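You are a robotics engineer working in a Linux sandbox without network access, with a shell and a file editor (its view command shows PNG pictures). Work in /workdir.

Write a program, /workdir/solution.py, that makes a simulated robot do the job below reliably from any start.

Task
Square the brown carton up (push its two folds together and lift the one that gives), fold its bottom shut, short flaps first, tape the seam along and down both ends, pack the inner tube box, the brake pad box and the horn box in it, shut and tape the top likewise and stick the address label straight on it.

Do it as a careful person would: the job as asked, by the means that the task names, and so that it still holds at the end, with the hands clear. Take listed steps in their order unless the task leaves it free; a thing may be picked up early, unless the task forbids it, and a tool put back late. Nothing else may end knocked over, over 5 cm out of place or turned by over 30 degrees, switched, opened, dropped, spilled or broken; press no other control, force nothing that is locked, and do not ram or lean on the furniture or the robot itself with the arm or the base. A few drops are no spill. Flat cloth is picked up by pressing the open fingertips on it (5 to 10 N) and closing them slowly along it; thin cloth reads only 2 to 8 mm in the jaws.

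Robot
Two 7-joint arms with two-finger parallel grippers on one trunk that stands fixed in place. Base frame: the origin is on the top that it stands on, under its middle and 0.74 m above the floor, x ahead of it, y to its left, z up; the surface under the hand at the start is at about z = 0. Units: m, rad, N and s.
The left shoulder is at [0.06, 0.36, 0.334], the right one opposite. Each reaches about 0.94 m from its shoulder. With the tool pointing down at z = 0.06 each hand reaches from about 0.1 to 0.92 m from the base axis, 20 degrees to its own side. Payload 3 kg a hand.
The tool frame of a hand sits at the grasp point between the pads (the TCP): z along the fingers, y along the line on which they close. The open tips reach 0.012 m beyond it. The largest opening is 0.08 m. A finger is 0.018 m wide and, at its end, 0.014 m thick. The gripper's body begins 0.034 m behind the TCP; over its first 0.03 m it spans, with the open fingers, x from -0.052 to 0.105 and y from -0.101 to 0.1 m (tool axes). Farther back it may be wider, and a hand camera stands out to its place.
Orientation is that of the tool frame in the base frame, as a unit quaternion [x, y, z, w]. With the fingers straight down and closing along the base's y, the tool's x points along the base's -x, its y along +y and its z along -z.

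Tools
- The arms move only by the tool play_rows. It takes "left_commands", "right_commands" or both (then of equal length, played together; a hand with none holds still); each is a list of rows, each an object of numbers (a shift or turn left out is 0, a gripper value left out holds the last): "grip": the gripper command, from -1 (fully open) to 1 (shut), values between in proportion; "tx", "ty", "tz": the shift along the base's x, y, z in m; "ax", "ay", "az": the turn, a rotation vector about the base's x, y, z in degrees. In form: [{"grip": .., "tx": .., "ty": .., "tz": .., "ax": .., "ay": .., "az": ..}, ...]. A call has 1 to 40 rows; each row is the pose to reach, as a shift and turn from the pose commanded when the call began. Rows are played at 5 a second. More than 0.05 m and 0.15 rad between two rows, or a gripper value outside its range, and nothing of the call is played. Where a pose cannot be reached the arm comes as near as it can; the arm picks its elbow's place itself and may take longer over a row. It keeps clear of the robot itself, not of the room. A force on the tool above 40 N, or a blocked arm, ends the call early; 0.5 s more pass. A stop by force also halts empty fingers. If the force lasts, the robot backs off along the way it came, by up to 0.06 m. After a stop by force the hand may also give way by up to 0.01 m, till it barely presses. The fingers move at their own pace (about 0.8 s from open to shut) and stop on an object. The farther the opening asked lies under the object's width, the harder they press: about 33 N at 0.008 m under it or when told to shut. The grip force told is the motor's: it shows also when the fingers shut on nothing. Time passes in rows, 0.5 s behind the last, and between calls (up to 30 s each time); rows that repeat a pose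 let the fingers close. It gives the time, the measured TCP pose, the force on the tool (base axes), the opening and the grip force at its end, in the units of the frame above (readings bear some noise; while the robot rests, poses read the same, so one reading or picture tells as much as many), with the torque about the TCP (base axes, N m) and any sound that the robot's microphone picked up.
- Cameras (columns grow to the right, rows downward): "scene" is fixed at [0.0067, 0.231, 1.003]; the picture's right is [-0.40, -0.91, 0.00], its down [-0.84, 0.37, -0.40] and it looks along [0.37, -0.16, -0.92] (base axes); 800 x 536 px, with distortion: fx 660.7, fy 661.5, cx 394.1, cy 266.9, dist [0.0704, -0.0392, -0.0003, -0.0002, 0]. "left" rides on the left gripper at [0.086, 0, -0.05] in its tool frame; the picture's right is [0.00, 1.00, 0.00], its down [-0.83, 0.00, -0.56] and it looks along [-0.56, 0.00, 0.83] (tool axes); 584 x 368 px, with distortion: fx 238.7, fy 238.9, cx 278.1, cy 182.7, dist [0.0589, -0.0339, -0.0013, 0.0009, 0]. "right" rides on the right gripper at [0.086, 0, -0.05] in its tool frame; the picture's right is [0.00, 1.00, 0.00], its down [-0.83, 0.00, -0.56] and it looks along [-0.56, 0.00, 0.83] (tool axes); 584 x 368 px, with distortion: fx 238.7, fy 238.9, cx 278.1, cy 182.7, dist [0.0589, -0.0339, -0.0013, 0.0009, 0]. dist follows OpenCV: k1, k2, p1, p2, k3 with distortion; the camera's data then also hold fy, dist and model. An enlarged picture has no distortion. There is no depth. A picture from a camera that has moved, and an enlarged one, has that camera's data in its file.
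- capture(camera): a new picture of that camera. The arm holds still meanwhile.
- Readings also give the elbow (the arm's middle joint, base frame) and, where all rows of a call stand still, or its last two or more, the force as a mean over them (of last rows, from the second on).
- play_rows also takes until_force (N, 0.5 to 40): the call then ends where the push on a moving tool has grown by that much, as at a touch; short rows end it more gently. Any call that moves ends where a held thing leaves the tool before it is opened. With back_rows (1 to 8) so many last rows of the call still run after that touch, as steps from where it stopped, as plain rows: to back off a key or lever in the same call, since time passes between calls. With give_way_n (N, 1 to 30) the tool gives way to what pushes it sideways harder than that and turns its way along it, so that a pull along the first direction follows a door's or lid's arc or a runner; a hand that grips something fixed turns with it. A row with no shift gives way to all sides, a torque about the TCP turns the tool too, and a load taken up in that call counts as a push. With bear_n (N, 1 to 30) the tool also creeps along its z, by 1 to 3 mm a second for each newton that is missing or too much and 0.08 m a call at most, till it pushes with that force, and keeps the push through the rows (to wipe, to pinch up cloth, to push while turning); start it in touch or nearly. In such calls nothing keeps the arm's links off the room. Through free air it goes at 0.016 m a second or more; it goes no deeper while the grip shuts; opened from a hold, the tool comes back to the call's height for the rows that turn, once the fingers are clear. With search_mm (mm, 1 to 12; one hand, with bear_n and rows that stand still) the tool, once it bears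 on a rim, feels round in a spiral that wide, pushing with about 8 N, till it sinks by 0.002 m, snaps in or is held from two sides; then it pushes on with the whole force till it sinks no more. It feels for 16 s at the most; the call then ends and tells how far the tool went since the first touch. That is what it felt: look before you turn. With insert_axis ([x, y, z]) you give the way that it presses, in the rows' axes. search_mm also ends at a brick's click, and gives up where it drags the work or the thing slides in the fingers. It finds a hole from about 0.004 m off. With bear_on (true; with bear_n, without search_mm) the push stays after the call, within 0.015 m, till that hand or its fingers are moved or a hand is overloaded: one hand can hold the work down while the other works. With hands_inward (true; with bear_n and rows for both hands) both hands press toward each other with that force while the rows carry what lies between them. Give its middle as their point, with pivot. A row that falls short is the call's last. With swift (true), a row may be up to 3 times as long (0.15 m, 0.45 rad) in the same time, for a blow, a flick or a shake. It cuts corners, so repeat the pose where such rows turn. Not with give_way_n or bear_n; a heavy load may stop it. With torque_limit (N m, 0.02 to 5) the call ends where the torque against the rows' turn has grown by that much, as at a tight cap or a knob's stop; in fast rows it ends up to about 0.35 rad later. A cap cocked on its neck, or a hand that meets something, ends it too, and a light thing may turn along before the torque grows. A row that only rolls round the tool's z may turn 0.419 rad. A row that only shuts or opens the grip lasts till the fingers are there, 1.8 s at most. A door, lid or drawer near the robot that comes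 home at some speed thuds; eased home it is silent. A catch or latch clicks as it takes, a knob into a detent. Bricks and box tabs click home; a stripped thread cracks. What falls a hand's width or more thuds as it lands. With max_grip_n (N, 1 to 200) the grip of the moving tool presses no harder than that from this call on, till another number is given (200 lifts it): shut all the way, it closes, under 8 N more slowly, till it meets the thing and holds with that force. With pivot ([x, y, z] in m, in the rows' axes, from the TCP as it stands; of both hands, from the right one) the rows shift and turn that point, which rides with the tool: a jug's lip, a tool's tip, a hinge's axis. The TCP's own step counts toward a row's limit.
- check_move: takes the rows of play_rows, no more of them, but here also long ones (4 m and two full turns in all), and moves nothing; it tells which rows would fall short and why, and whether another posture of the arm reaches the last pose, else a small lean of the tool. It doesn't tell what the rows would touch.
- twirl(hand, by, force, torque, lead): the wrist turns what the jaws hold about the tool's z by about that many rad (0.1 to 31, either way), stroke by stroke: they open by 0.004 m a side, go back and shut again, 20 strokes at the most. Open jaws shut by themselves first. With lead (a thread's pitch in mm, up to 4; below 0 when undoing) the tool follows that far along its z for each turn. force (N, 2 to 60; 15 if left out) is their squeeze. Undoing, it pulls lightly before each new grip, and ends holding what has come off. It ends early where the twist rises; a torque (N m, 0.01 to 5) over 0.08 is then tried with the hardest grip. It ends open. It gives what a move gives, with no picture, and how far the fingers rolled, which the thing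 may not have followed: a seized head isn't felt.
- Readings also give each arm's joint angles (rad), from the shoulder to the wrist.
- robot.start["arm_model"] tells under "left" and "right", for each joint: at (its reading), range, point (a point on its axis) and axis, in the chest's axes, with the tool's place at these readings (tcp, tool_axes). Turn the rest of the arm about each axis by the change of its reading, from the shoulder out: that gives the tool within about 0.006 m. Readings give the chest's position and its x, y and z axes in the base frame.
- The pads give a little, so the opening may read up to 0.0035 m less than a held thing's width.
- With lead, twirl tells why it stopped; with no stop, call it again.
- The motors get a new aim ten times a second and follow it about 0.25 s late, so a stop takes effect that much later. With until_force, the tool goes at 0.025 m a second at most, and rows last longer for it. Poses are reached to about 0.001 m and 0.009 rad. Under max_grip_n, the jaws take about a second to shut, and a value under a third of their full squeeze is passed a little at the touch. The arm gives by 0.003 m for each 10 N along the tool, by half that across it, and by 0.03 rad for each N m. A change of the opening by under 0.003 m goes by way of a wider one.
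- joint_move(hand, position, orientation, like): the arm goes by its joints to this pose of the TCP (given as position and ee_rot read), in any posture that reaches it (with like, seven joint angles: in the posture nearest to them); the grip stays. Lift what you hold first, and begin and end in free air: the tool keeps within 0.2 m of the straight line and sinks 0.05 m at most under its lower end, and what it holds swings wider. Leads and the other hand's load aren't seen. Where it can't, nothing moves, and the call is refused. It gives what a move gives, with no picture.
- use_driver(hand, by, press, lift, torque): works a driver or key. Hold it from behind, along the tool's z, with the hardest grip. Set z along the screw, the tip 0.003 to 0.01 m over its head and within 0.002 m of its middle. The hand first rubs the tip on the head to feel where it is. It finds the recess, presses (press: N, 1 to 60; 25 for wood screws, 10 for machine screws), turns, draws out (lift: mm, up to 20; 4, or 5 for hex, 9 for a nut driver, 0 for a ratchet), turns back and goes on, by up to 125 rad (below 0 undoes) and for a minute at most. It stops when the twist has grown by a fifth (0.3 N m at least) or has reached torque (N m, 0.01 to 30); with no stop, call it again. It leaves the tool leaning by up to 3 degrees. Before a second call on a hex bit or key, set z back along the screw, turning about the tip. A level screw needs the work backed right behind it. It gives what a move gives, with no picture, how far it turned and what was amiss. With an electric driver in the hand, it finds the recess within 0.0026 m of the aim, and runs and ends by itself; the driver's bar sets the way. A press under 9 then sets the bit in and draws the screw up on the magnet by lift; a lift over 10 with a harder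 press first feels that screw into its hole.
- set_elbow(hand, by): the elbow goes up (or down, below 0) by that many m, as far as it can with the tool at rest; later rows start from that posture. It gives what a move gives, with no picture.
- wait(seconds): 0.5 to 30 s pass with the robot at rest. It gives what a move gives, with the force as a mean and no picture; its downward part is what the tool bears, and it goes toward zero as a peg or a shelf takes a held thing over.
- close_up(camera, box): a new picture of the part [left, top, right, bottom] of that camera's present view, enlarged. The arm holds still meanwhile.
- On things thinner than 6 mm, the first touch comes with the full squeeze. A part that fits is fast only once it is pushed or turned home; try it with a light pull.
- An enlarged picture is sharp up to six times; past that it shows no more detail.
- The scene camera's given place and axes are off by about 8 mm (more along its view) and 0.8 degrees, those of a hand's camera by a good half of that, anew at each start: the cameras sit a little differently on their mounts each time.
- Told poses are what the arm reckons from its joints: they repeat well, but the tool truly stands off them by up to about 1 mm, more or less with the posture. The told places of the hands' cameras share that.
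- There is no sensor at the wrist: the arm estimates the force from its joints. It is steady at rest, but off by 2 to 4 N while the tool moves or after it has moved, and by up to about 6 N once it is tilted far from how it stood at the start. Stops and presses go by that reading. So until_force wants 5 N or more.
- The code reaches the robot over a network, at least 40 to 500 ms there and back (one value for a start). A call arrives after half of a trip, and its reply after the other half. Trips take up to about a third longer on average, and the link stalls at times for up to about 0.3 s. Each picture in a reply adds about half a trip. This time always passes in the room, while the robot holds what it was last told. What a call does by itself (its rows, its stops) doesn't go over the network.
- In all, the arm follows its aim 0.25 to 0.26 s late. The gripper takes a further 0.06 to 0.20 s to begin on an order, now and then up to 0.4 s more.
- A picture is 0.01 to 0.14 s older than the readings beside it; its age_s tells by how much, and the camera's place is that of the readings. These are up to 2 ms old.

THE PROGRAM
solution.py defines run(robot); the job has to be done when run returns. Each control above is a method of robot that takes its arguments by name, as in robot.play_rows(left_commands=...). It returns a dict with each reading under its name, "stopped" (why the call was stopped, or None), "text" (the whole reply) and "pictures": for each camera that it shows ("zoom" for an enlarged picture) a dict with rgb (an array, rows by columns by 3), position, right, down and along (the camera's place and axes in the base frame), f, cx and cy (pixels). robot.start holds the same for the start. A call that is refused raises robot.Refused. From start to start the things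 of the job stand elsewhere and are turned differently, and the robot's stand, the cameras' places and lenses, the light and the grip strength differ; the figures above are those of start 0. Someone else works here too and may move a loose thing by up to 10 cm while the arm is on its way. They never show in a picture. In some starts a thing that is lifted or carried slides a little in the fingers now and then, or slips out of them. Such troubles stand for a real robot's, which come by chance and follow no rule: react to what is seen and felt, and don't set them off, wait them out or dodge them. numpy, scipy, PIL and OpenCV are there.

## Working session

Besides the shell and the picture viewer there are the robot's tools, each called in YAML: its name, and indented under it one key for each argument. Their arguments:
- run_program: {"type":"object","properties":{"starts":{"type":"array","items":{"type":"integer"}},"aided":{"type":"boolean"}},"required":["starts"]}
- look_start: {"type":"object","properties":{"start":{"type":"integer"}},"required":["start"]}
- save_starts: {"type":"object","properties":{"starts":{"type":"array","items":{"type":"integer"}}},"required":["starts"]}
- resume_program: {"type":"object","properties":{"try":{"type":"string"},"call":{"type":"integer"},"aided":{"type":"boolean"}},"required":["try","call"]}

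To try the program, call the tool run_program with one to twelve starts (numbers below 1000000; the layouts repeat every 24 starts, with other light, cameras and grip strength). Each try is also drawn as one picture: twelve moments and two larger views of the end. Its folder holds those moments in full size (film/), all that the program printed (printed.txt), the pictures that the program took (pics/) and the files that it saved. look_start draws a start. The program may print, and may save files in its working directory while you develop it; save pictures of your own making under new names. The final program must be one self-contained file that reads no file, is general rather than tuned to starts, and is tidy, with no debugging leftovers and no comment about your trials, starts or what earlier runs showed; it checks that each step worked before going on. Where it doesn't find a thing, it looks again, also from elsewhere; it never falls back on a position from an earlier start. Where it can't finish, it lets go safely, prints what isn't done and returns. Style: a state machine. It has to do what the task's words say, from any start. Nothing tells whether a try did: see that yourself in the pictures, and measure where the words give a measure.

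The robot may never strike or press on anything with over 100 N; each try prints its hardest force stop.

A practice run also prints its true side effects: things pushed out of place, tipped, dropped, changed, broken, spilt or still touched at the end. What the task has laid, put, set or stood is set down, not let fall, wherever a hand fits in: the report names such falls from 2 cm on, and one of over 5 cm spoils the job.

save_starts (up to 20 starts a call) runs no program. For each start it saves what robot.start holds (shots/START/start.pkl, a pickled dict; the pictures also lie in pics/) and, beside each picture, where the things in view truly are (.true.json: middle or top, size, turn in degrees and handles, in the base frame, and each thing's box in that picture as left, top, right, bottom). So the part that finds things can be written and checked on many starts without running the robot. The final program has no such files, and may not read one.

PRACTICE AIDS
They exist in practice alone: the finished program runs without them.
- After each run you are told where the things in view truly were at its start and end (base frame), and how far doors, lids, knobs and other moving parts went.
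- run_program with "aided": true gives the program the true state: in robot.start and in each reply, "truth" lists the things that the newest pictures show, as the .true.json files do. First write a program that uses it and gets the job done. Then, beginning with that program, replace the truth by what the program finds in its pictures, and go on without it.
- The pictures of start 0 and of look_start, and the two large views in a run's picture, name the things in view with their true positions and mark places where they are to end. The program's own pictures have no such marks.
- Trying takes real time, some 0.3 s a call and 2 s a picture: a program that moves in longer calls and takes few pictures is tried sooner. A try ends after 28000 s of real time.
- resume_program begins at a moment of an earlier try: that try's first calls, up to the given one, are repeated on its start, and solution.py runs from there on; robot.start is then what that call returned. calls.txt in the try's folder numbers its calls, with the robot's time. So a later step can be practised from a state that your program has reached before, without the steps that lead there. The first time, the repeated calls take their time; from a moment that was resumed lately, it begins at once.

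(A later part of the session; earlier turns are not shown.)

```bash
cd /workdir && cat src/core.py src/nav.py src/dev.py
```

```text
import collections
import contextlib
import copy
import itertools
import math

import cv2
import numpy as np
from scipy.ndimage import map_coordinates
from scipy.spatial.transform import Rotation as Rot

X, Y, Z = np.eye(3)
HANDS = ("left", "right")
OPEN, SHUT = -1.0, 1.0
rad = math.radians


def vec(*a):
    return np.array(a, float)


def unit(v):
    v = np.asarray(v, float)
    return v / np.linalg.norm(v)


def turn(axis, angle):
    return Rot.from_rotvec(unit(axis) * angle).as_matrix()


def rotvec(R):
    return Rot.from_matrix(R).as_rotvec()


def tool(z, x):
    """Tool axes with the fingers along z and the camera's side toward x."""
    z = unit(z)
    x = unit(np.asarray(x, float) - z * np.dot(x, z))
    return np.column_stack([x, np.cross(z, x), z])


def lean(side, tilt, x):
    """Axes of a tool that points down and leans by tilt degrees toward side."""
    return tool(-Z * math.cos(rad(tilt)) - side * math.sin(rad(tilt)), x)


def heading(degrees):
    return vec(math.cos(rad(degrees)), math.sin(rad(degrees)), 0)


def gap(width):
    """The gripper command for this opening."""
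    return float(np.clip(1 - width / 0.04, -1, 1))


class Pose:
    def __init__(self, p, R, grip=None):
        self.p, self.R, self.grip = np.array(p, float), np.array(R, float), grip

    def moved(self, d, grip=None):
        return Pose(self.p + d, self.R, grip)

    def on(self, p, R):
        """This pose, given in the frame (p, R), in the base frame."""
        return Pose(p + R @ self.p, R @ self.R, self.grip)

    def toward(self, other, t):
        R = Rot.from_rotvec(rotvec(other.R @ self.R.T) * t).as_matrix() @ self.R
        return Pose(self.p + (other.p - self.p) * t, R, other.grip)


CAM_AT = vec(0.086, 0, -0.05)
CAM_AXES = Rot.from_matrix(np.array([[0, 1, 0], [-0.827, 0, -0.5622], [-0.5622, 0, 0.827]]).T).as_matrix()


def view_pose(target, side, tilt, distance, high=0):
    """The tool pose from which the hand's camera sees target, high degrees above the picture's middle.

    The camera stands off the vertical through target by tilt degrees toward side.
    """
    along, right = lean(side, tilt + high, side)[:, 2], np.cross(side, Z)
    R = np.column_stack([right, np.cross(along, right), along]) @ CAM_AXES.T
    return Pose(target - distance * lean(side, tilt, side)[:, 2] - R @ CAM_AT, R)


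class Arms:
    """Both arms, commanded by poses in the base frame."""

    def __init__(self, robot):
        self.robot = robot
        self.reply = robot.start
        self.heard = ""
        self.aim = {h: self.pose(h) for h in HANDS}

    def pose(self, hand):
        return Pose(self.reply[hand + "_position"], Rot.from_quat(self.reply[hand + "_ee_rot"]).as_matrix())

    def force(self, hand):
        return np.array(self.reply[hand + "_wrist_force"])

    def width(self, hand):
        return self.reply[hand + "_width"]

    def joints(self, hand):
        return np.array(self.reply[hand + "_joint angles"])

    def sync(self, *hands):
        for h in hands or HANDS:
            self.aim[h] = self.pose(h)

    def rows(self, hand, poses):
        start, out = self.aim[hand], []
        for q in poses:
            row = dict(zip(("tx", "ty", "tz"), map(float, q.p - start.p)))
            row.update(zip(("ax", "ay", "az"), map(float, np.degrees(rotvec(q.R @ start.R.T)))))
            if q.grip is not None:
                row["grip"] = float(q.grip)
            out.append(row)
        return out

    def play(self, paths, **options):
        """Play one pose a row; gives why it stopped, or None."""
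        count = len(next(iter(paths.values())))
        for i in range(0, count, 40):
            args = {h + "_commands": self.rows(h, p[i:i + 40]) for h, p in paths.items()}
            self.reply = self.robot.play_rows(**args, **options)
            self.heard += str(self.reply.get("heard", ""))
            if self.reply["stopped"]:
                self.sync()
                return self.reply["stopped"]
            short = [key for key in self.reply if "out of reach" in key]
            if short:
                self.sync(*paths)
                return short[0]
            for h, p in paths.items():
                self.aim[h] = p[i:i + 40][-1]
        return None

    def move(self, step=0.04, spin=0.13, hold=0, left=None, right=None, **options):
        """Go through waypoints on straight lines, both hands in step."""
        ways = {h: w if isinstance(w, list) else [w] for h, w in (("left", left), ("right", right)) if w is not None}
        paths = dense({h: [self.aim[h]] + w for h, w in ways.items()}, step, spin)
        paths = {h: p[1:] + p[-1:] * hold for h, p in paths.items()}
        return self.play(paths, **options)

    def grip(self, hand, value, **options):
        return self.play({hand: [self.aim[hand].moved(0, value)]}, **options)

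    def wait(self, seconds):
        self.reply = self.robot.wait(seconds=seconds)

    def swing(self, hand, pose, like=None):
        args = dict(hand=hand, position=pose.p.tolist(), orientation=Rot.from_matrix(pose.R).as_quat().tolist())
        if like is not None:
            args["like"] = [float(a) for a in like]
        self.reply = self.robot.joint_move(**args)
        self.aim[hand] = self.pose(hand) if self.reply["stopped"] else Pose(pose.p, pose.R)
        return self.reply["stopped"]


class Trouble(Exception):
    """A step did not work."""


def other(hand):
    return HANDS[hand == "left"]


def swept(hand, track, load=()):
    centres, radii, _ = balls(hand, track, load)
    return centres.reshape(-1, 3), np.tile(radii, len(track))


def nearest(postures, chains):
    return np.linalg.norm(postures[:, None] - np.array([chain[-1] for chain in chains]), axis=-1).argmin(1)


class Mover(Arms):
    """Arms that know the room: they choose postures and swing between them without touching anything."""

    def __init__(self, robot):
        super().__init__(robot)
        self.blocks = {}
        self.load = {h: [] for h in HANDS}
        self.busy = set()
        self.random = np.random.default_rng(0)

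    def others(self, hand):
        h = other(hand)
        return balls(h, self.joints(h), self.load[h] + FINGER_BALLS)[:2]

    def free_room(self, hand, q):
        """The room (..., kinds) that postures leave in free air, fingers and load included."""
        load = self.load[hand] + FINGER_BALLS
        c, r, _ = balls(hand, q, load)
        room = clearances(hand, q, self.blocks, self.others(hand), load, free=True)
        room["joints"], room["self"] = room["joints"] + 0.02, room["self"] + 0.01
        return np.stack(list(room.values()) + [(c[..., 5:, 2] - r[5:]).min(-1)], -1)

    def fit(self, hand, path, blocks, others, until, later):
        """Some unlike ways (steps, n, 7) for an arm to follow a tool path, and the room that each leaves."""
        q = postures(hand, path[0], 0.06)
        q = q[least(clearances(hand, q, blocks, others, self.load[hand])) > -0.02] if len(q) else q
        if not len(q):
            return None, np.full(1, -1.0)
        track = follow(hand, q, path)
        room = clearances(hand, track, blocks, others, self.load[hand])
        if others is not None:
            room["other arm"][until:] = 1
        if later:
            room["later"] = np.tile(clearances(hand, track[-1], {}, later)["other arm"], (len(path), 1))
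        strides = np.array([max(0.2, stride(a, b)) for a, b in zip(path[:1] + path, path)])
        room["pace"] = 0.08 * (0.75 - np.abs(np.diff(track, axis=0, prepend=track[:1])).max(-1) / strides[:, None])
        room = least(room).min(0)
        keep = []
        for i in np.argsort(-room):
            if len(keep) < 12 and all(np.abs(q[i] - q[k]).max() > 0.12 for k in keep):
                keep.append(i)
        return track[:, keep], room[keep]

    def choose(self, options, touching=(), instead=None, enough=0.025, tries=12, shared=None, later=None,
               idle=PARKED):
        """The best of several plans, each a tool path for one hand or both; earlier plans win a tie.

        Gives the room that it leaves, the plan and the postures along it. The fingers may touch the
        things named in touching, and instead replaces blocks (None: leaves one out). A busy arm stays
        where it is, with shared for only so many waypoints; an idle one is taken to be in the posture idle.
        later gives, for a hand, the balls of the other arm's next work, which it has to end clear of.
        """
        blocks = {name: block for name, block in {**self.blocks, **(instead or {})}.items() if block is not None}
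        ranked = [(min([3 * min(hand_room(w, blocks, touching).values()) for w in dense(plan).values()]
                       + [1.5 * hands_apart(plan)]), plan) for plan in options]
        ranked.sort(key=lambda entry: -min(entry[0], enough))
        best = (-1.0, None, None)
        for limit, plan in ranked[:tries]:
            if min(limit, enough) <= best[0]:
                break
            tracks, room, cost = {}, np.full((1, 1), limit), 0
            for hand, path in dense(plan).items():
                others = None if other(hand) in plan else self.others(hand) if other(hand) in self.busy \
                    else balls(other(hand), idle, FINGER_BALLS)[:2]
                until = len(dense({hand: plan[hand][:shared]})[hand])
                tracks[hand], margin = self.fit(hand, path, blocks, others, until, (later or {}).get(hand))
                shape = (-1, 1) if hand == "left" else (1, -1)
                room = np.minimum(room, margin.reshape(shape))
                if room.max() <= best[0]:
                    break
                cost = cost + np.linalg.norm(tracks[hand][0] - self.joints(hand), axis=1).reshape(shape)
            else:
                if len(plan) > 1:
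                    apart = arms_apart(tracks["left"][:, :, None], tracks["right"][:, None], self.load)
                    room = np.minimum(room, apart.min(0))
                pick = np.unravel_index((np.minimum(room, enough) + 0.2 * room - 0.0008 * cost).argmax(), room.shape)
                if room[pick] > best[0]:
                    best = (min(room[pick], enough), plan, {h: t[:, pick[HANDS.index(h)]] for h, t in tracks.items()})
        return best

    def line_free(self, hand, a, b, need):
        """Whether straight joint paths from a to b (both (..., 7)) leave the room needed."""
        t = np.linspace(0, 1, 25).reshape((-1,) + (1,) * max(np.ndim(a), np.ndim(b)))
        q = a + (b - a) * t
        tcp = links(q)[-1][0]
        stray = np.linalg.norm(tcp - tcp[0] - (tcp[-1] - tcp[0]) * t, axis=-1).max(0) > 0.19
        sinks = tcp[..., 2].min(0) < np.minimum(tcp[0, ..., 2], tcp[-1, ..., 2]) - 0.045
        return ~stray & ~sinks & (self.free_room(hand, q) >= need).all((0, -1))

    def route(self, hand, goal, wish):
        """Postures to swing through, the goal last: two trees of straight legs grow till they meet."""
        start = self.joints(hand)
        need = np.minimum(wish, self.free_room(hand, np.array([start, goal])).min(0) - 0.003)
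        if self.line_free(hand, start, goal, need):
            return [goal]
        trees = [[[start]], [[goal]]]
        for i in range(80):
            grown, facing = trees[i % 2], trees[1 - i % 2]
            need = np.minimum(need, wish + 0.005 - i / 4000)
            aims = start + (goal - start) * self.random.uniform(0, 1, (40, 1))
            aims = np.clip(aims + self.random.normal(0, 0.5 + i / 80, (40, 7)), JOINT_LO + 0.1, JOINT_HI - 0.1)
            stems = [grown[k] for k in nearest(aims, grown)]
            roots = np.array([chain[-1] for chain in stems])
            tips = roots + (aims - roots) * self.random.uniform(0.1, 0.7, (40, 1))
            good = self.line_free(hand, roots, tips, need) & (self.free_room(hand, tips) > need + 0.005).all(-1)
            new = [stems[k] + [tips[k]] for k in np.flatnonzero(good)]
            if not new:
                continue
            grown += new
            mates = [facing[k] for k in nearest(tips[good], facing)]
            met = self.line_free(hand, tips[good], np.array([chain[-1] for chain in mates]), need)
            found = [self.shorten(hand, (new[k] + mates[k][::-1])[::-1 if i % 2 else 1], need)
                     for k in np.flatnonzero(met)[:5]]
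            if found:
                return min(found, key=lambda c: np.linalg.norm(np.diff(c, axis=0), axis=1).sum() + len(c))[1:]
        return None

    def shorten(self, hand, chain, need):
        out, i = [chain[0]], 0
        while i < len(chain) - 1:
            free = self.line_free(hand, chain[i], np.array(chain[i + 1:]), need)
            i += 1 + max(np.flatnonzero(free), default=0)
            out.append(chain[i])
        return out

    def sweep(self, hand, pose, goal):
        """One straight swing of the joints; in halves where the robot refuses the whole."""
        try:
            self.check(self.swing(hand, pose, goal))
        except self.robot.Refused:
            if np.abs(goal - self.joints(hand)).max() < 0.5:
                raise
            half = (goal + self.joints(hand)) / 2
            self.sweep(hand, forward(hand, half), half)
            self.sweep(hand, pose, goal)

    def travel(self, hand, pose, goal):
        """Swing through free air to a pose, in the posture goal."""
        if np.abs(goal - self.joints(hand)).max() < 0.25 and np.linalg.norm(pose.p - self.aim[hand].p) < 0.03:
            return self.go(**{hand: pose.moved(0)})
        for wish in (0.028, 0.04, 0.05, 0.025):
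            chain = self.route(hand, goal, wish)
            try:
                for q in chain or ():
                    self.sweep(hand, pose if q is chain[-1] else forward(hand, q), q)
                if chain:
                    return
            except self.robot.Refused:
                self.sync(hand)
            if other(hand) not in self.busy and not self.parked(other(hand)):
                self.busy.add(hand)
                try:
                    self.park(other(hand))
                finally:
                    self.busy.discard(hand)
            else:
                self.move(**{hand: self.aim[hand].moved(0.03 * Z)})
        raise Trouble("the %s arm finds no way" % hand)

    def check(self, stop):
        if stop:
            raise Trouble(stop)

    def go(self, **how):
        """A move that has to reach its end."""
        self.check(self.move(**how))

    def parked(self, hand):
        return np.abs(self.joints(hand) - PARKED).max() < 0.2

    def park(self, hand):
        if not self.parked(hand):
            self.travel(hand, forward(hand, PARKED), PARKED)

    def enter(self, plan, tracks):
        """Bring the hands to the start of a plan, the one first that has more room there."""
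        room = {h: ball_gap(*balls(h, t[::3], self.load[h])[:2], *self.others(h)) for h, t in tracks.items()}
        order = sorted(plan, key=lambda h: -room[h][0])
        first = order[0]
        if other(first) not in self.busy and (room[first][0] if len(plan) > 1 else room[first].min()) < 0.05:
            self.park(other(first))
        self.travel(first, plan[first][0], tracks[first][0])
        if len(plan) > 1:
            self.busy.add(first)
            try:
                self.travel(order[1], plan[order[1]][0], tracks[order[1]][0])
            finally:
                self.busy.discard(first)
        if any(path[0].grip is not None for path in plan.values()):
            self.play({h: [self.aim[h].moved(0, path[0].grip)] for h, path in plan.items()})

    def approach(self, options, need=0.0, **limits):
        """Go to the start of the best plan, in postures that can follow it; gives that plan."""
        room, plan, tracks = self.choose(options, **limits)
        if room < need:
            raise Trouble("it is out of reach")
        self.enter(plan, tracks)
        return plan


# ---- development only ----
import pickle as _pk, traceback as _tb, base64 as _b64, zlib as _zl, time as _time, os as _os
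np.set_printoptions(precision=0, suppress=True, linewidth=200)
RESUME=None; STOP=None; LOUD=()
class Logged:
    def __init__(s,robot):
        s._r=robot; s.start=robot.start; s.Refused=robot.Refused; s.dry=getattr(type(robot),'dry_',False); s.n=0
        s.log=[('start',{},{k:v for k,v in robot.start.items() if k!='pictures'})]; s.T={t['name']:t for t in robot.start.get('truth',[])}
    def __getattr__(s,n):
        def call(**k):
            try: r=getattr(s._r,n)(**k)
            except s.Refused as e:
                ('no way there' in str(e) or print('  REFUSED',n,k.get('hand',''),str(e)[:70])); s.log.append(('refused',k,{})); raise
            s.n+=1; s.log.append((n,k,{q:v for q,v in r.items() if q!='pictures'}))
            for t in r.get('truth',[]): s.T[t['name']]=dict(t,n=s.n)
            return r
        return call
def fit_carton(T):
    T={n[13:]:t for n,t in T.items() if n.startswith('brown carton')}
    al=[T[n]['now'] if n!='back wall' else 180-T[n]['now'] for n in ('left wall','right wall','back wall') if n in T]
    al=rad(np.mean(al)) if al else rad(88); d=vec(math.cos(al),0,math.sin(al)); o=vec(-d[2],0,d[0])
    W={'front':vec(0,0,0),'left':vec(-.115,0,.002)+.08*d+.002*o,'right':vec(.115,0,.002)+.08*d-.002*o,'back':vec(0,0,.004)+.16*d}
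    A,B=[],[]; F=np.full((2,4),np.nan)
    for w,p in W.items():
        n='' if w=='front' else w+' wall'
        if n in T: A.append(p); B.append(T[n]['centre'])
        for e,s in (('top',1),('bottom',-1)):
            n='%s %s flap'%(w,e)
            if n in T: A.append(p+Y*s*(.051 if w in ('front','back') else .047)); B.append(T[n]['pivot']); F[int(s>0),('right','back','left','front').index(w)]=T[n]['now']
    A,B=np.array(A),np.array(B)
    if len(A)<3 or np.linalg.matrix_rank(A-A.mean(0),1e-3)<2: return None
    R=Rot.align_vectors(B-B.mean(0),A-A.mean(0))[0].as_matrix()
    return B.mean(0)-R@A.mean(0)+R@(vec(0,0,.002)+.08*d),R,math.degrees(al),F
def why(a,total,index,plan,tracks,touching=(),instead=None,**k):
    blocks={n:b for n,b in {**a.blocks,**(instead or {})}.items() if b is not None}
    s='#%d %.0f'%(index,1e3*total)
    if total>=.0149: return s
    s+=(' apart %.0f arms %.0f'%(1e3*hands_apart(plan),1e3*arms_apart(tracks['left'],tracks['right'],a.load).min()) if len(plan)>1 else '')
    for hand,Q in tracks.items():
        room=clearances(hand,Q,blocks,None if len(plan)>1 or 'shared' in k else a.others(hand) if other(hand) in a.busy else balls(other(hand),PARKED,FINGER_BALLS)[:2],a.load[hand])
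        n=min(room,key=lambda n:room[n].min()); hr=hand_room(dense(plan)[hand],blocks,touching); h=min(hr,key=hr.get)
        s+=' |%s %s %.0f@%d/%d'%(hand[0],n,1e3*room[n].min(),room[n].argmin(),len(Q))+(' %s %.0f'%(h[5:],1e3*hr[h]) if hr[h]<.006 else '')
    return s
TRUE={'gun':'red tape gun','label':'address label','stuck label':'address label','leaflet':'carton leaflet'}
VIEWS=[]; FINDS=[]; _vi=View.__init__
def _vrec(s,picture,camera,centres,radii):
    _vi(s,picture,camera,centres,radii); VIEWS.append((camera,np.float32(centres),np.float32(radii)))
View.__init__=_vrec
class Dev(Job):
    line=''; state=''
    def say(s,t): s.line+=' '+t
    def flush(s):
        if s.line: print(s.line)
        s.line=''
    def approach(s,options,need=0.0,**k):
        room,plan,tracks=s.choose(options,**k); s.say('['+(why(s,room,options.index(plan),plan,tracks,**k) if plan else 'no plan')+']')
        if room<need: raise Trouble('it is out of reach')
        s.enter(plan,tracks); return plan
    def release(s,hand,grip):
        s.say('put%s'%(s.aim[hand].p[:2]*100)); Job.release(s,hand,grip)
    def grasp(s,hand,name,*k):
        s.say(hand[0]+'-'+name[:4]); Job.grasp(s,hand,name,*k); s.robot.dry or s.say('w%.1f'%(1e3*s.width(hand)))
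    def cdesc(s,c):
        t='(%.0f,%.0f,%.0f a%.0f m%.2f)'%(*c.p[:2]*1e3,math.degrees(c.yaw)+90,c.corner,c.match)
        f=fit_carton({n:t for n,t in s.robot.T.items() if t.get('n',0)>=s.robot.n-8}) if not s.robot.dry else None
        if f:
            t+=' err(%.1f,%.1f,%.1f,%.1f a%.0f)'%(*(c.p-f[0])*1e3,math.degrees(rotvec(c.R@f[1].T)[2]),c.corner-f[2])
            if abs(c.R[2,1])>.5: t+=' fl%s/%s'%(c.flaps[c.end],f[3][c.end])
        elif abs(c.R[2,1])>.5 and not s.robot.dry: t+=' fl%s'%c.flaps[c.end]
        return ' '.join(t.replace('.]',']').replace('. ',' ').split())
    def find(s,name,hands=HANDS,others=()):
        if s.robot.dry: s.views_of(name,hands); return s.things[name]
        i=len(VIEWS); rec=[s.state,name,freeze(s.things[name]),[freeze(o) for o in others],i]; FINDS.append(rec)
        try: t=Job.find(s,name,hands,others)
        finally: rec+=[len(VIEWS),dict(s.robot.T),s.robot.n]
        q=s.robot.T.get(TRUE.get(name,name))
        if name=='carton': s.say(s.cdesc(t))
        elif q: s.say('%s err(%.1f,%.1f,%.0f) m%.2f'%(name[:5],*1e3*(((t.at(-.1415,.0505,0) if name=='gun' else t.p)-q['centre'])@t.R)[:2],(math.degrees(t.yaw)-q['yaw']+90)%180-90,t.match))
        else: s.say('%s m%.2f'%(name[:5],t.match))
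        return t
    def handle_width(s,hand,grip):
        if s.robot.dry: return .0215
        w=Job.handle_width(s,hand,grip)
        q=s.robot.T['red tape gun']; p=s.pose(hand); G=p.R@GRIP.R.T; o=p.p-G@GRIP.p; c=(q['centre']-o)@G; h=(q['handles'][0]-o)@G
        s.say('hw%.1f(x%.1f z%.1f a%.1f)'%(1e3*w,1e3*(c[0]+.1415),500*(c[2]+h[2]),math.degrees((h[2]-c[2])/.093))); return w
    def taped(s,hand): return s.robot.dry or Job.taped(s,hand)
    def in_carton(s,name): return s.robot.dry or Job.in_carton(s,name)
    def find_stuck(s,guess):
        if s.robot.dry: return guess
        t=Job.find_stuck(s,guess); q=s.robot.T['address label']; c=s.carton
        s.say('stuck m%.2f err%s true(%.0f,%.0f,%.0f y%.0f t%s)'%(t.match,1e3*(t.p-q['centre']),*1e3*(q['centre']-c.top())@np.array([c.along,c.across,Z]).T,q['yaw']-math.degrees(c.yaw),q.get('tilt'))); return t
    def picture(s,hand): return None if s.robot.dry else Job.picture(s,hand)
    def confirm(s,name,hands):
        if not s.robot.dry: Job.confirm(s,name,hands)
    def survey_table(s):
        if not s.robot.dry: Job.survey_table(s); return s.say('ends%s'%(100*np.array(s.ends)))
        s.tour(SURVEY); s.blocks={}; T=s.robot.T
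        for n,(m,*_) in SEARCH.items():
            q=T[TRUE.get(n,'brown carton' if n=='carton' else n)]; R=turn(Z,rad(q['yaw'])); p=vec(*q['centre'][:2],m.p[2])+R@{'carton':vec(.08,0,0),'gun':vec(.1415,-.0505,0)}.get(n,0*X); s.note(n,m.placed(p,R))
        e=max(s.things['leaflet'].p[1]+.58,max(s.things[n].p[1] for n in [*BOXES,'label'])+.08); s.ends=[e-1.2,e]
    def go(s,**how):
        if s.robot.dry: s.robot._r.job=s
        try: Job.go(s,**how)
        finally:
            if s.state in LOUD and not s.robot.dry:
                t=' '.join('%s%s'%(h[0],s.force(h)) for h in HANDS if h in how); f=fit_carton({t['name']:t for t in s.reply.get('truth',[])})
                if f: t+=' c%s %.0f a%.0f %s'%(f[0]*1e3,math.degrees(math.atan2(f[1][1,0],f[1][0,0]))+90,f[2],f[3][int(f[1][2,1]>0)] if abs(f[1][2,1])>.5 else '')
                s.say('\n    '+' '.join(t.replace('.]',']').replace('. ',' ').split())+' '+str(s.reply.get('heard',''))[:20])
    def step(s,state):
        s.flush(); s.state=state; s.line='%d %s:'%(s.robot.n+s.base,state)
        if state==STOP: s.flush(); return 'done'
        if not s.robot.dry:
            keep={k:v for k,v in s.__dict__.items() if k in ('things','blocks','load','busy','held','holding','ends','stuck','gun_home','to_pack','handle_seen','cameras','aim','bare_map')}
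            s.saved[s.robot.n+s.base]=(state,freeze(keep))
        try: return Job.step(s,state)
        except Exception as e: s.last=str(e); raise
        finally: s.flush()
    def recover(s):
        if s.robot.dry or ONCE and 'has moved' not in s.last and 'slipped' not in s.last and 'left the tool' not in s.last: raise RuntimeError('no recovery')
        Job.recover(s)
ONCE=False
def freeze(o):
    if isinstance(o,dict): return {k:freeze(v) for k,v in o.items()}
    if isinstance(o,(Thing,Block,Pose,Camera)): return ('@',type(o).__name__,freeze(o.__dict__))
    return copy.deepcopy(o)
def thaw(o):
    if isinstance(o,dict): return {k:thaw(v) for k,v in o.items()}
    if isinstance(o,tuple) and len(o)==3 and isinstance(o[0],str) and o[0]=='@':
        n=globals()[o[1]].__new__(globals()[o[1]]); n.__dict__.update(thaw(o[2]))
        if o[1]=='Carton': n.standing=abs(n.R[2,1])>.5
        return n
    return o
def run(robot):
    L=Logged(robot); a=Dev(L); a.saved={}; a.base=0; state='survey'
    if RESUME:
        a.base,state,keep=_pk.loads(_zl.decompress(_b64.b64decode(RESUME))); a.__dict__.update(thaw(keep)); a.sync()
    try: a.run(state)
    except Exception as e:
        a.flush(); f=_tb.extract_tb(e.__traceback__); print('CRASH',repr(e),[(x.name,x.lineno) for x in f[-4:]] if 'no recovery' not in str(e) else '')
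    finally:
        a.flush()
        if not L.dry: _pk.dump(L.log,open('log.pkl','wb')); _pk.dump(a.saved,open('states.pkl','wb')); _pk.dump(([([h for h in HANDS if a.cameras[h] is c][0],x,r) for c,x,r in VIEWS],FINDS,freeze(a.cameras)),open('views.pkl','wb'))
```

```bash
cd /workdir && cat src/look.py src/eye.py
```

```text
# The views of the whole table: the hand, the point looked at, the side that the camera stands on and its tilt.
SURVEY = [("right", (0.33, -0.38), 180, -5), ("right", (0.28, -0.2), 0, 27), ("right", (0.32, -0.05), -90, 25),
          ("right", (0.34, -0.05), 180, 15), ("left", (0.33, 0.45), 180, -5), ("left", (0.28, 0.3), 0, 27),
          ("left", (0.32, 0.1), 90, 25), ("left", (0.34, 0.05), 180, 15)]
SECOND_SURVEY = [("right", (0.35, -0.5), 90, 20), ("right", (0.25, -0.15), -45, 30), ("right", (0.25, 0.15), -30, 25),
                 ("left", (0.3, 0.58), -90, 15), ("left", (0.15, 0.35), 30, 35), ("left", (0.42, 0.3), 90, 20)]
# Where each thing is searched for: its model, the region's middle and reach, and the turns that it may have.
SEARCH = {"carton": (Carton(0 * Z, LYING, FLAT), (0.3, 0), (0.2, 0.35), range(-45, 46, 5)),
          "gun": (GUN, (0.47, -0.35), (0.25, 0.35), range(-90, 91, 5)),
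          "leaflet": (LEAFLET.placed(0 * Z, LYING), (0.61, 0), (0.09, 0.3), range(-20, 21, 4)),
          "label": (LABEL.placed(LABEL.p, LYING), (0.42, 0.33), (0.18, 0.3), range(-50, 51, 5)),
          **{name: (model, (0.27, 0.25), (0.3, 0.5), range(0, 180, 10)) for name, model in BOXES.items()}}
FOUND = 0.4


def settle_flaps(views, carton):
    """The carton with each upper flap at the angle that the views bear out, however far from the expected one."""
    for step in np.eye(8)[4:]:
        options = [carton.varied(step * (angle - step[4:] @ carton.flaps[carton.end])) for angle in range(-90, 91, 15)]
        best = max(options, key=lambda option: cover(views, option))
        if cover(views, best) > cover(views, carton) + 12:
            carton = max(fit(views, [best])[0], carton, key=lambda c: c.match - 0.02 * (c is carton))
    return carton


class Looker(Mover):
    """Arms that find the things with their hand cameras and keep track of them."""

    def __init__(self, robot):
        super().__init__(robot)
        self.cameras = {h: Camera() for h in HANDS}
        self.things, self.views = {}, []
        self.ends = [0.0, 0.0]

    @property
    def carton(self):
        return self.things["carton"]

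    def note(self, name, thing):
        self.things[name] = thing
        self.blocks.update(thing.blocks(name))

    def forget(self, name):
        """The thing no longer stands in the way."""
        for key in self.things[name].blocks(name):
            self.blocks.pop(key, None)

    def picture(self, hand):
        self.wait(0.5)
        hiding = [POLE]
        for h in HANDS:
            centres, radii, link = balls(h, self.joints(h), self.load[h])
            hiding.append(np.column_stack([centres, 1.1 * radii])[(link < 5) | (link == 7) | (h != hand)])
            pose, half = self.pose(h), self.width(h) / 2
            hiding.append([(*(pose.p + pose.R @ vec(0, side * (half + y), z)), radius) for side in (1, -1)
                           for y, z, radius in ((0.007, 0.002, 0.02), (0.016, -0.016, 0.02), (0.024, -0.032, 0.023))])
        hiding = np.concatenate(hiding)
        return View(self.robot.capture(camera=hand)["pictures"][hand], self.cameras[hand], hiding[:, :3], hiding[:, 3])

    def handle_width(self, hand, grip):
        """How wide the held gun's handle looks right under the camera; it grows as the gun's head sinks."""
        view, pose = self.picture(hand), self.pose(hand)
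        grid = np.stack(np.meshgrid(np.arange(-0.268, -0.24, 0.002), grip.p[1] + np.arange(-0.025, 0.025, 1e-4), 0.015), -1)
        pixels = view.project(pose.p + (grid[:, :, 0] - grip.p) @ grip.R @ pose.R.T)[0]
        red = view.read(view.colour("red"), pixels) > 0.5
        return 1e-4 * np.median(red[250:].cumprod(0).sum(0) + red[249::-1].cumprod(0).sum(0))

    def view(self, hand, target, side, tilt, distance, high=8):
        """A picture of target, as a list; it is empty if the hand can get to no place near that side."""
        options = [{hand: [view_pose(target, heading(side + d), k * tilt, far * distance, high)]}
                   for k, far in ((1, 1), (0.5, 1.2)) for d in (0, 20, -20, 45, -45, 75, -75)]
        room, plan, tracks = self.choose(options, tries=len(options))
        if room < 0.01:
            return []
        self.enter(plan, tracks)
        return [self.picture(hand)]

    def tour(self, stops):
        return [view for hand, xy, side, tilt in stops if hand not in self.busy
                for view in self.view(hand, vec(*xy, 0), side, tilt, 0.45, 0)]

    def seek(self, views, name, thing, reach, turns):
        """The thing's best place in the views, within reach of where it is given."""
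        rival = {"brake pad box": "gun", "label": "leaflet"}.get(name)
        avoid = self.things[rival].blocks(rival).values() if rival in self.things else ()
        return search(views, thing, reach, turns, avoid)

    def seek_anywhere(self, views, name, model):
        _, middle, reach, turns = SEARCH[name]
        return self.seek(views, name, model.placed((*middle, model.p[2]), model.R), reach, turns)

    def survey_table(self):
        """Find all the things, and learn the cameras' colours and mounts from the same pictures."""
        views, self.things = [], {}
        for stops in (SURVEY, SECOND_SURVEY):
            views += self.tour(stops)
            for camera in self.cameras.values():
                learn_table([view for view in views if view.camera is camera])
            for name, (model, *_) in SEARCH.items():
                self.things[name] = self.seek_anywhere(views, name, model)
            found = fit(views, list(self.things.values()), list(self.cameras.values()), (12, 8, 8, 5, 5, 3, 2, 2))
            missing = [name for name, thing in zip(SEARCH, found) if thing.match < (0.2 if name == "leaflet" else FOUND)]
            if not missing:
                self.blocks = {}
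                for name, thing in zip(SEARCH, found):
                    self.note(name, thing)
                return self.measure_table(views)
        raise Trouble("not found: " + ", ".join(missing))

    def views_of(self, name, hands):
        thing = self.things[name]
        target, distance = (thing.p + 0.03 * Z, 0.38) if name == "carton" else (thing.block().p, 0.3)
        stops = [(h, side * np.sign(SHOULDER[h][1])) for side in (60, -20, -100, 150) for h in hands]
        stops += [(h, side) for side in (0, 90, -90) for h in HANDS if h not in hands and h not in self.busy]
        views = (view for hand, side in stops for view in self.view(hand, target, side, 28, distance))
        return list(itertools.islice(views, 2))

    def find(self, name, hands=HANDS, others=()):
        """Look at a thing where it should be, or may be like one of the others; failing that, all over the table."""
        thing = self.things[name]
        views = self.views_of(name, hands)
        turns = range(0, 180, 10) if name in BOXES else range(-40, 41, 5)
        best = fit(views, [thing])[0]
        if views and best.match < 0.85:
            guesses = [*others] + [self.seek(views, name, guess, (0.11, 0.11), turns) for guess in (thing, *others)]
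            best = max([best] + [fit(views, [guess])[0] for guess in guesses], key=lambda t: t.match - 0.04 * (t is not best))
        for stops in (SURVEY, SECOND_SURVEY):
            if best.match < FOUND:
                views += self.tour(stops)
                best = max((fit(views, [self.seek_anywhere(views, name, guess)])[0] for guess in (thing, *others)),
                           key=lambda t: t.match)
        if best.match < FOUND:
            raise Trouble("the %s is not to be seen" % name)
        if name == "carton" and best.standing:
            best = settle_flaps(views, best)
        self.note(name, best)
        self.views = views
        return best

    def taped(self, hand):
        """Whether tape, which is warmer in colour than card, covers this hand's half of the seam and the end below it."""
        carton, end = self.carton, -np.sign(SHOULDER[hand][1])
        seam = [carton.top(end * along) for along in np.linspace(0, 0.11, 8)]
        wall = [carton.top(end * HALF[0], 0, -down) for down in np.linspace(0.012, 0.032, 5)]
        for tilt in (45, 30):
            views = self.view(hand, carton.top(0.06 * end), -90 * end, tilt, 0.32)
            warmth = [share(views, "warmth", np.array(seam + wall) + across * carton.across)[0]
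                      for across in (-0.055, 0.055, -0.004, 0.004)]
            covered = np.minimum(*warmth[2:]) > np.mean(warmth[:2], 0) + 0.08
            if views and min(covered[:8].mean(), covered[8:].mean()) > 0.7:
                return True
        return False

    def in_carton(self, name):
        """Whether the last views show this box's colour inside the carton."""
        carton = self.carton
        inside = np.array([carton.top(along, across, -0.055) for along in np.arange(-0.1, 0.101, 0.005)
                           for across in np.arange(-0.07, 0.071, 0.005)])
        return max(share([view], BOXES[name].colour, inside)[0].sum() for view in self.views) > 10

    def find_stuck(self, guess):
        """The label on the carton's top."""
        views = self.views_of("carton", HANDS)
        label = fit(views, [search(views, guess, (0.05, 0.05), range(-30, 31, 3))])[0]
        if label.match < FOUND:
            raise Trouble("the label is not on the carton")
        return label

    def confirm(self, name, hands):
        """Make sure, from where these hands are now, that nobody has moved the thing."""
        thing, views = self.things[name], [self.picture(hand) for hand in hands]
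        now = fit(views, [thing], spans=(24, 12, 8, 5, 3))[0]
        inner = np.array([thing.at(*part.mean(0) + 0.6 * (corner - part.mean(0))) for part in thing.parts for corner in part])
        filled, count = share(views, thing.edge, inner)
        shift = np.linalg.norm(now.block().p - thing.block().p)
        if (now.match > FOUND and shift > 0.008) or (filled * count).sum() < 0.6 * count.sum():
            raise Trouble("the %s has moved" % name)

    def measure_table(self, views):
        """Find the table's two ends: where, beyond the outermost things, its colour ends."""
        ys = np.concatenate([thing.corners()[:, 1] for thing in self.things.values()])
        for k, (first, step) in enumerate(((ys.min(), -0.01), (ys.max(), 0.01))):
            outward = first + step * np.arange(40)
            taken, count = share(views, "not table", np.stack(np.meshgrid(np.arange(0.15, 0.5, 0.01), outward, 0), -1)[:, :, 0])
            bare = ((taken < 0.3) & (count > 0)).mean(1)
            self.ends[k] = outward[np.cumsum(bare - 0.45).argmax()]

    def on_table(self, points):
        return self.ends[0] + 0.035 < points[:, 1].min() and points[:, 1].max() < self.ends[1] - 0.025


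def ramp(value, low, high):
    return np.clip((value - low) / (high - low), 0, 1)


class Camera:
    """What has been learnt of a hand's camera: how it sits off its told place, and the table's colour in it."""

    def __init__(self):
        self.mount = np.zeros(6)
        self.table = None


class View:
    """A picture, its camera's place, and how far off the robot's own parts block it."""

    def __init__(self, picture, camera, centres, radii):
        self.camera = camera
        self.p = np.array(picture["position"], float)
        self.R = np.column_stack([picture[k] for k in ("right", "down", "along")])
        self.focal = vec(picture["f"], picture.get("fy", picture["f"]))
        self.middle = vec(picture["cx"], picture["cy"])
        self.dist = picture.get("dist", np.zeros(5))
        red, green, blue = np.log(cv2.GaussianBlur(np.float32(picture["rgb"]), (0, 0), 0.6) + 4).transpose(2, 0, 1)
        self.tone = np.stack([red - green, blue - green, green], -1)
        self.maps = {}
        rows, columns = np.mgrid[0:green.shape[0]:4, 0:green.shape[1]:4]
        rays = np.stack([(columns - self.middle[0]) / self.focal[0], (rows - self.middle[1]) / self.focal[1],
                         np.ones(rows.shape)], -1)
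        centres = (centres - self.p) @ self.R
        along = rays / np.linalg.norm(rays, axis=-1, keepdims=True) @ centres.T
        hit = (along > 0) & ((centres ** 2).sum(1) - along ** 2 < radii ** 2)
        self.clear = np.where(hit, centres[:, 2], 9.0).min(-1)

    def project(self, points, change=0):
        """Pixels and depths of points in the base frame."""
        mount = self.camera.mount + change
        q = (points - self.p) @ self.R - mount[3:]
        q = q - np.cross(mount[:3], q)
        depth = q[..., 2]
        x, y = (np.clip(q[..., k] / np.maximum(depth, 0.01), -1.5, 1.5) for k in (0, 1))
        k1, k2, p1, p2, k3 = self.dist
        r2 = x * x + y * y
        gain = 1 + k1 * r2 + k2 * r2 ** 2 + k3 * r2 ** 3
        bent = np.stack([x * gain + 2 * p1 * x * y + p2 * (r2 + 2 * x * x),
                         y * gain + p1 * (r2 + 2 * y * y) + 2 * p2 * x * y], -1)
        return bent * self.focal + self.middle, np.where(r2 < 2.2, depth, -1.0)

    def sees(self, pixels, depth):
        size = np.array(self.tone.shape[1::-1])
        inside = ((pixels > 3) & (pixels < size - 4)).all(-1) & (depth > 0.02)
        cell = np.clip(pixels / 4 + 0.5, 0, np.array(self.clear.shape[::-1]) - 1).astype(int)
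        return inside & (depth < self.clear[cell[..., 1], cell[..., 0]])

    def colour(self, name):
        """How surely each pixel has this colour, judged against the table's."""
        if name not in self.maps:
            u, v, light = (self.tone - self.camera.table).transpose(2, 0, 1)
            warm, off = 0.63 * u - 0.78 * v, 0.78 * u + 0.63 * v
            self.maps[name] = np.float32({
                "warmth": lambda: warm,
                "brown": lambda: ramp(warm, 0.28, 0.42) * ramp(abs(off), 0.24, 0.14),
                "white": lambda: ramp(warm, 0.06, 0.16) * ramp(warm, 0.42, 0.32) * ramp(abs(off), 0.2, 0.1)
                * ramp(light, -0.2, 0.1),
                "red": lambda: ramp(off, 0.15, 0.4),
                "green": lambda: ramp(off, -0.15, -0.35) * ramp(v, 0.0, -0.15) * ramp(u, 0.05, -0.1),
                "blue": lambda: ramp(warm, -0.12, -0.35) * ramp(v, 0.05, 0.2),
                "not table": lambda: np.maximum(ramp(np.hypot(u, v), 0.1, 0.26), ramp(light, 0.35, 0.55)),
            }[name]())
        return self.maps[name]

    def read(self, image, pixels):
        return np.stack([map_coordinates(layer, [pixels[..., 1], pixels[..., 0]], order=1, mode="nearest")
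                         for layer in np.atleast_3d(image).transpose(2, 0, 1)], -1).reshape(
            pixels.shape[:-1] + image.shape[2:])


def learn_table(views):
    """Find the table's colour in one camera's views: the commonest among the bluer ones in front of the robot."""
    floor = np.stack(np.meshgrid(np.arange(0.15, 0.5, 0.01), np.arange(-0.3, 0.45, 0.01), 0), -1).reshape(-1, 3)
    tones = []
    for view in views:
        pixels, depth = view.project(floor)
        tones.append(view.read(view.tone, pixels[view.sees(pixels, depth)]))
    tones = np.concatenate(tones)
    table = np.median(tones[np.argsort(tones[:, 0] - tones[:, 1])[:len(tones) // 3]], 0)
    for _ in range(5):
        table = np.median(tones[np.linalg.norm(tones[:, :2] - table[:2], axis=1) < 0.08], 0)
    views[0].camera.table = table


def share(views, colour, points):
    """For each point, the share of the views that show this colour there, and the number that see it."""
    total, count = 0.0, 0
    for view in views:
        pixels, depth = view.project(points)
        seen = view.sees(pixels, depth)
        total, count = total + seen * view.read(view.colour(colour), pixels), count + seen
    return total / np.maximum(count, 1), count


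def cuboid(low, high):
    return np.array(list(itertools.product(*zip(low, high))), float)


class Thing:
    """A thing on the table, as convex parts in its own axes; colour tells it from others, edge from what is behind it."""

    slack = vec(0.05, 0.05, 0.5)
    beside = ()
    solids = {}
    match = 0.0

    def __init__(self, parts, colour, edge=None, p=(0, 0, 0), R=np.eye(3)):
        self.parts, self.colour, self.edge = parts, colour, edge or colour
        self.p, self.R = np.array(p, float), np.array(R, float)

    @property
    def yaw(self):
        return math.atan2(self.R[1, 0], self.R[0, 0])

    def at(self, *local):
        return self.p + self.R @ vec(*local)

    def placed(self, p, R):
        new = copy.copy(self)
        new.p, new.R = np.array(p, float), np.array(R, float)
        return new

    def varied(self, change):
        return self.placed(self.p + vec(*change[:2], 0), turn(Z, change[2]) @ self.R)

    def mishaps(self):
        """What else the thing may be like after a step that went wrong."""
        return []

    def corners(self):
        return self.p + np.concatenate(self.parts) @ self.R.T

    def points(self):
        """Points along the edges and diagonals of its parts."""
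        a, b = np.array([pair for part in self.parts for pair in itertools.combinations(part, 2)]).swapaxes(0, 1)
        return self.p + np.concatenate([a + t * (b - a) for t in np.linspace(0, 1, 6)]) @ self.R.T

    def block(self):
        local = np.concatenate(self.parts)
        return Block(self.at(*(local.min(0) + local.max(0)) / 2), self.R, np.ptp(local, axis=0))

    def blocks(self, name):
        """The blocks that stand for it in planning."""
        return {key: Block(self.at(*b.p), self.R @ b.R, b.size) for key, b in self.solids.items()} or {name: self.block()}


def search(views, thing, reach, turns, avoid=(), cell=0.006):
    """The thing, shifted by up to reach (x, y) and turned by one of turns to where its colour fills it best."""
    inner = np.array([0.45 * (a + b) + 0.1 * part.mean(0) for part in thing.parts
                      for a, b in itertools.combinations_with_replacement(part, 2)])
    inner = np.unique(np.round(inner / 0.008), axis=0) * 0.008
    signs = [1] * len(inner) + [-1] * len(thing.beside)
    inner = np.array([*inner, *thing.beside]) @ thing.R.T
    steps = np.round(np.array(reach) / cell).astype(int)
    rim = int(np.linalg.norm(inner[:, :2], axis=1).max() / cell) + 2
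    xs, ys = (thing.p[k] + cell * np.arange(-steps[k] - rim, steps[k] + rim + 1) for k in (0, 1))
    heights, level = np.unique(np.round((thing.p[2] + inner[:, 2]) / 0.015) * 0.015, return_inverse=True)
    grid = np.stack(np.meshgrid(heights, xs, ys, indexing="ij"), -1)[..., [1, 2, 0]]
    filled, count = share(views, thing.colour, grid)
    if thing.edge != thing.colour:
        filled = 0.6 * filled + 0.4 * share(views, thing.edge, grid)[0]
    filled = (filled * count + 0.3) / (count + 1)
    for block in avoid:
        filled[block.distance(grid) < 0] = 0
    best = (-math.inf, None)
    for angle in turns:
        cells = np.round(inner @ turn(Z, rad(angle)).T / cell).astype(int) + rim
        score = sum(sign * filled[k, i:i + 2 * steps[0] + 1, j:j + 2 * steps[1] + 1]
                    for sign, k, (i, j, _) in zip(signs, level, cells))
        if score.max() > best[0]:
            shift = cell * (np.unravel_index(score.argmax(), score.shape) - steps)
            best = (score.max(), np.pad([*shift, rad(angle)], (0, len(thing.slack) - 3)))
    return thing.varied(best[1])


def cover(views, thing):
    """How many cells of the views the thing covers that have its colour, less those that do not."""
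    total = 0.0
    for view in views:
        pixels, depth = view.project(thing.corners())
        mask = np.zeros(view.clear.shape, np.uint8)
        for part in np.split(pixels, np.cumsum([len(part) for part in thing.parts])[:-1]):
            cv2.fillConvexPoly(mask, cv2.convexHull(np.int32(4 * part)), 1, shift=4)
        total += ((2 * view.colour(thing.colour)[::4, ::4] - 1) * mask)[view.clear > depth.mean()].sum()
    return total


def outline(view, thing):
    """Points on the thing's outline in a view: the two corners that each lies between, how far along, its normal."""
    pixels, depth = view.project(thing.corners())
    hulls, first = [], 0
    for part in thing.parts:
        own = slice(first, first + len(part))
        if depth[own].min() > 0.02:
            a = first + cv2.convexHull(np.float32(pixels[own]), returnPoints=False)[:, 0]
            side = pixels[np.roll(a, -1)] - pixels[a]
            length = np.linalg.norm(side, axis=1) + 1e-9
            hulls.append((a, np.roll(a, -1), side[:, ::-1] * (1, -1) / length[:, None], length))
        first += len(part)
    if not hulls:
        return np.zeros(0, int), np.zeros(0, int), np.zeros((0, 1)), np.zeros((0, 2))
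    a, b, normal, length = map(np.concatenate, zip(*hulls))
    count = np.round(length / 5).astype(int)
    t = np.concatenate([(np.arange(n) + 0.5) / max(n, 1) for n in count])[:, None]
    a, b, normal = (np.repeat(v, count, 0) for v in (a, b, normal))
    outside = pixels[a] + t * (pixels[b] - pixels[a]) + 0.3 * normal
    keep = np.all([(outside @ n.T - (pixels[c] * n).sum(1)).max(1) > 0 for c, _, n, _ in hulls], 0)
    return a[keep], b[keep], t[keep], normal[keep]


def edges(view, colour, pixels, normal, span):
    """How far out along each normal the colour ends, and how clearly."""
    s = np.arange(-span - 3, span + 3.1, 0.5)
    profile = view.read(view.colour(colour), pixels[:, None] + s[:, None] * normal[:, None])
    summed = np.cumsum(profile, 1)
    inner, outer = (summed[:, 6:-6] - summed[:, :-12]) / 6, (summed[:, 12:] - summed[:, 6:-6]) / 6
    k = ((inner - outer) * (1 - 0.3 * (s[6:-6] / span) ** 2)).argmax(1)
    row = np.arange(len(k))
    drop = np.maximum(-np.diff(profile, axis=1), 0)[row[:, None], k[:, None] + np.arange(3, 10)]
    return s[k + 3] + 0.25 + 0.5 * (drop @ np.arange(7)) / (drop.sum(1) + 1e-6), (inner - outer)[row, k]


def fit(views, things, cameras=(), spans=(12, 8, 5, 3, 2, 2)):
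    """Fit the things' outlines to the views, and with them the mounts of these cameras.

    Each thing comes back with its match: the share of its visible outline that lies on an edge.
    """
    slack = np.concatenate([np.append(t.slack, 0.7) for t in things] + [[0.008] * 3 + [0.005] * 3] * len(cameras))
    starts = np.cumsum([0] + [len(t.slack) + 1 for t in things] + [6] * len(cameras))
    state = np.zeros(len(slack))
    state[starts[len(things)]:] = np.ravel([c.mount for c in cameras])
    for span in spans:
        H, g = np.diag(slack ** -2.0), -state / slack ** 2
        found = []
        for thing, i, j in zip(things, starts, starts[1:]):
            now = thing.varied(state[i:j - 1])
            corners = np.array([now.corners()] + [thing.varied(state[i:j - 1] + d).corners()
                                                  for d in np.diag(1e-3 * thing.slack)])
            hits = shown = 0
            for view in views:
                a, b, t, normal = outline(view, now)
                points = corners[:, a] + t * (corners[:, b] - corners[:, a])
                pixels, depth = view.project(points)
                seen = view.sees(pixels[0] + 3 * normal, depth[0]) & view.sees(pixels[0], depth[0])
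                if not seen.any():
                    continue
                points, pixels, normal = points[0, seen], pixels[:, seen], normal[seen]
                offset, clear = edges(view, thing.edge, pixels[0], normal, span)
                offset -= state[j - 1]
                J = np.zeros((len(offset), len(state)))
                J[:, i:j - 1] = ((pixels[1:] - pixels[0]) * normal).sum(-1).T / (1e-3 * thing.slack)
                J[:, j - 1] = 1
                if view.camera in cameras:
                    k = starts[len(things) + cameras.index(view.camera)]
                    J[:, k:k + 6] = np.array([((view.project(points, d)[0] - pixels[0]) * normal).sum(-1)
                                              for d in 1e-5 * np.eye(6)]).T / 1e-5
                weight = ramp(clear, 0.25, 0.6) / (1 + (offset / (0.35 * span)) ** 2) / (0.5 * span) ** 2
                H, g = H + (J.T * weight) @ J, g + (J.T * weight) @ offset
                hits, shown = hits + np.sum((clear > 0.35) & (abs(offset) < 1.5)), shown + len(offset)
            found.append(hits / (shown + 10))
        state = state + np.linalg.solve(H, g)
        for camera, k in zip(cameras, starts[len(things):]):
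            camera.mount = state[k:k + 6]
    out = [thing.varied(state[i:j - 1]) for thing, i, j in zip(things, starts, starts[1:])]
    for thing, match in zip(out, found):
        thing.match = match
    return out
```

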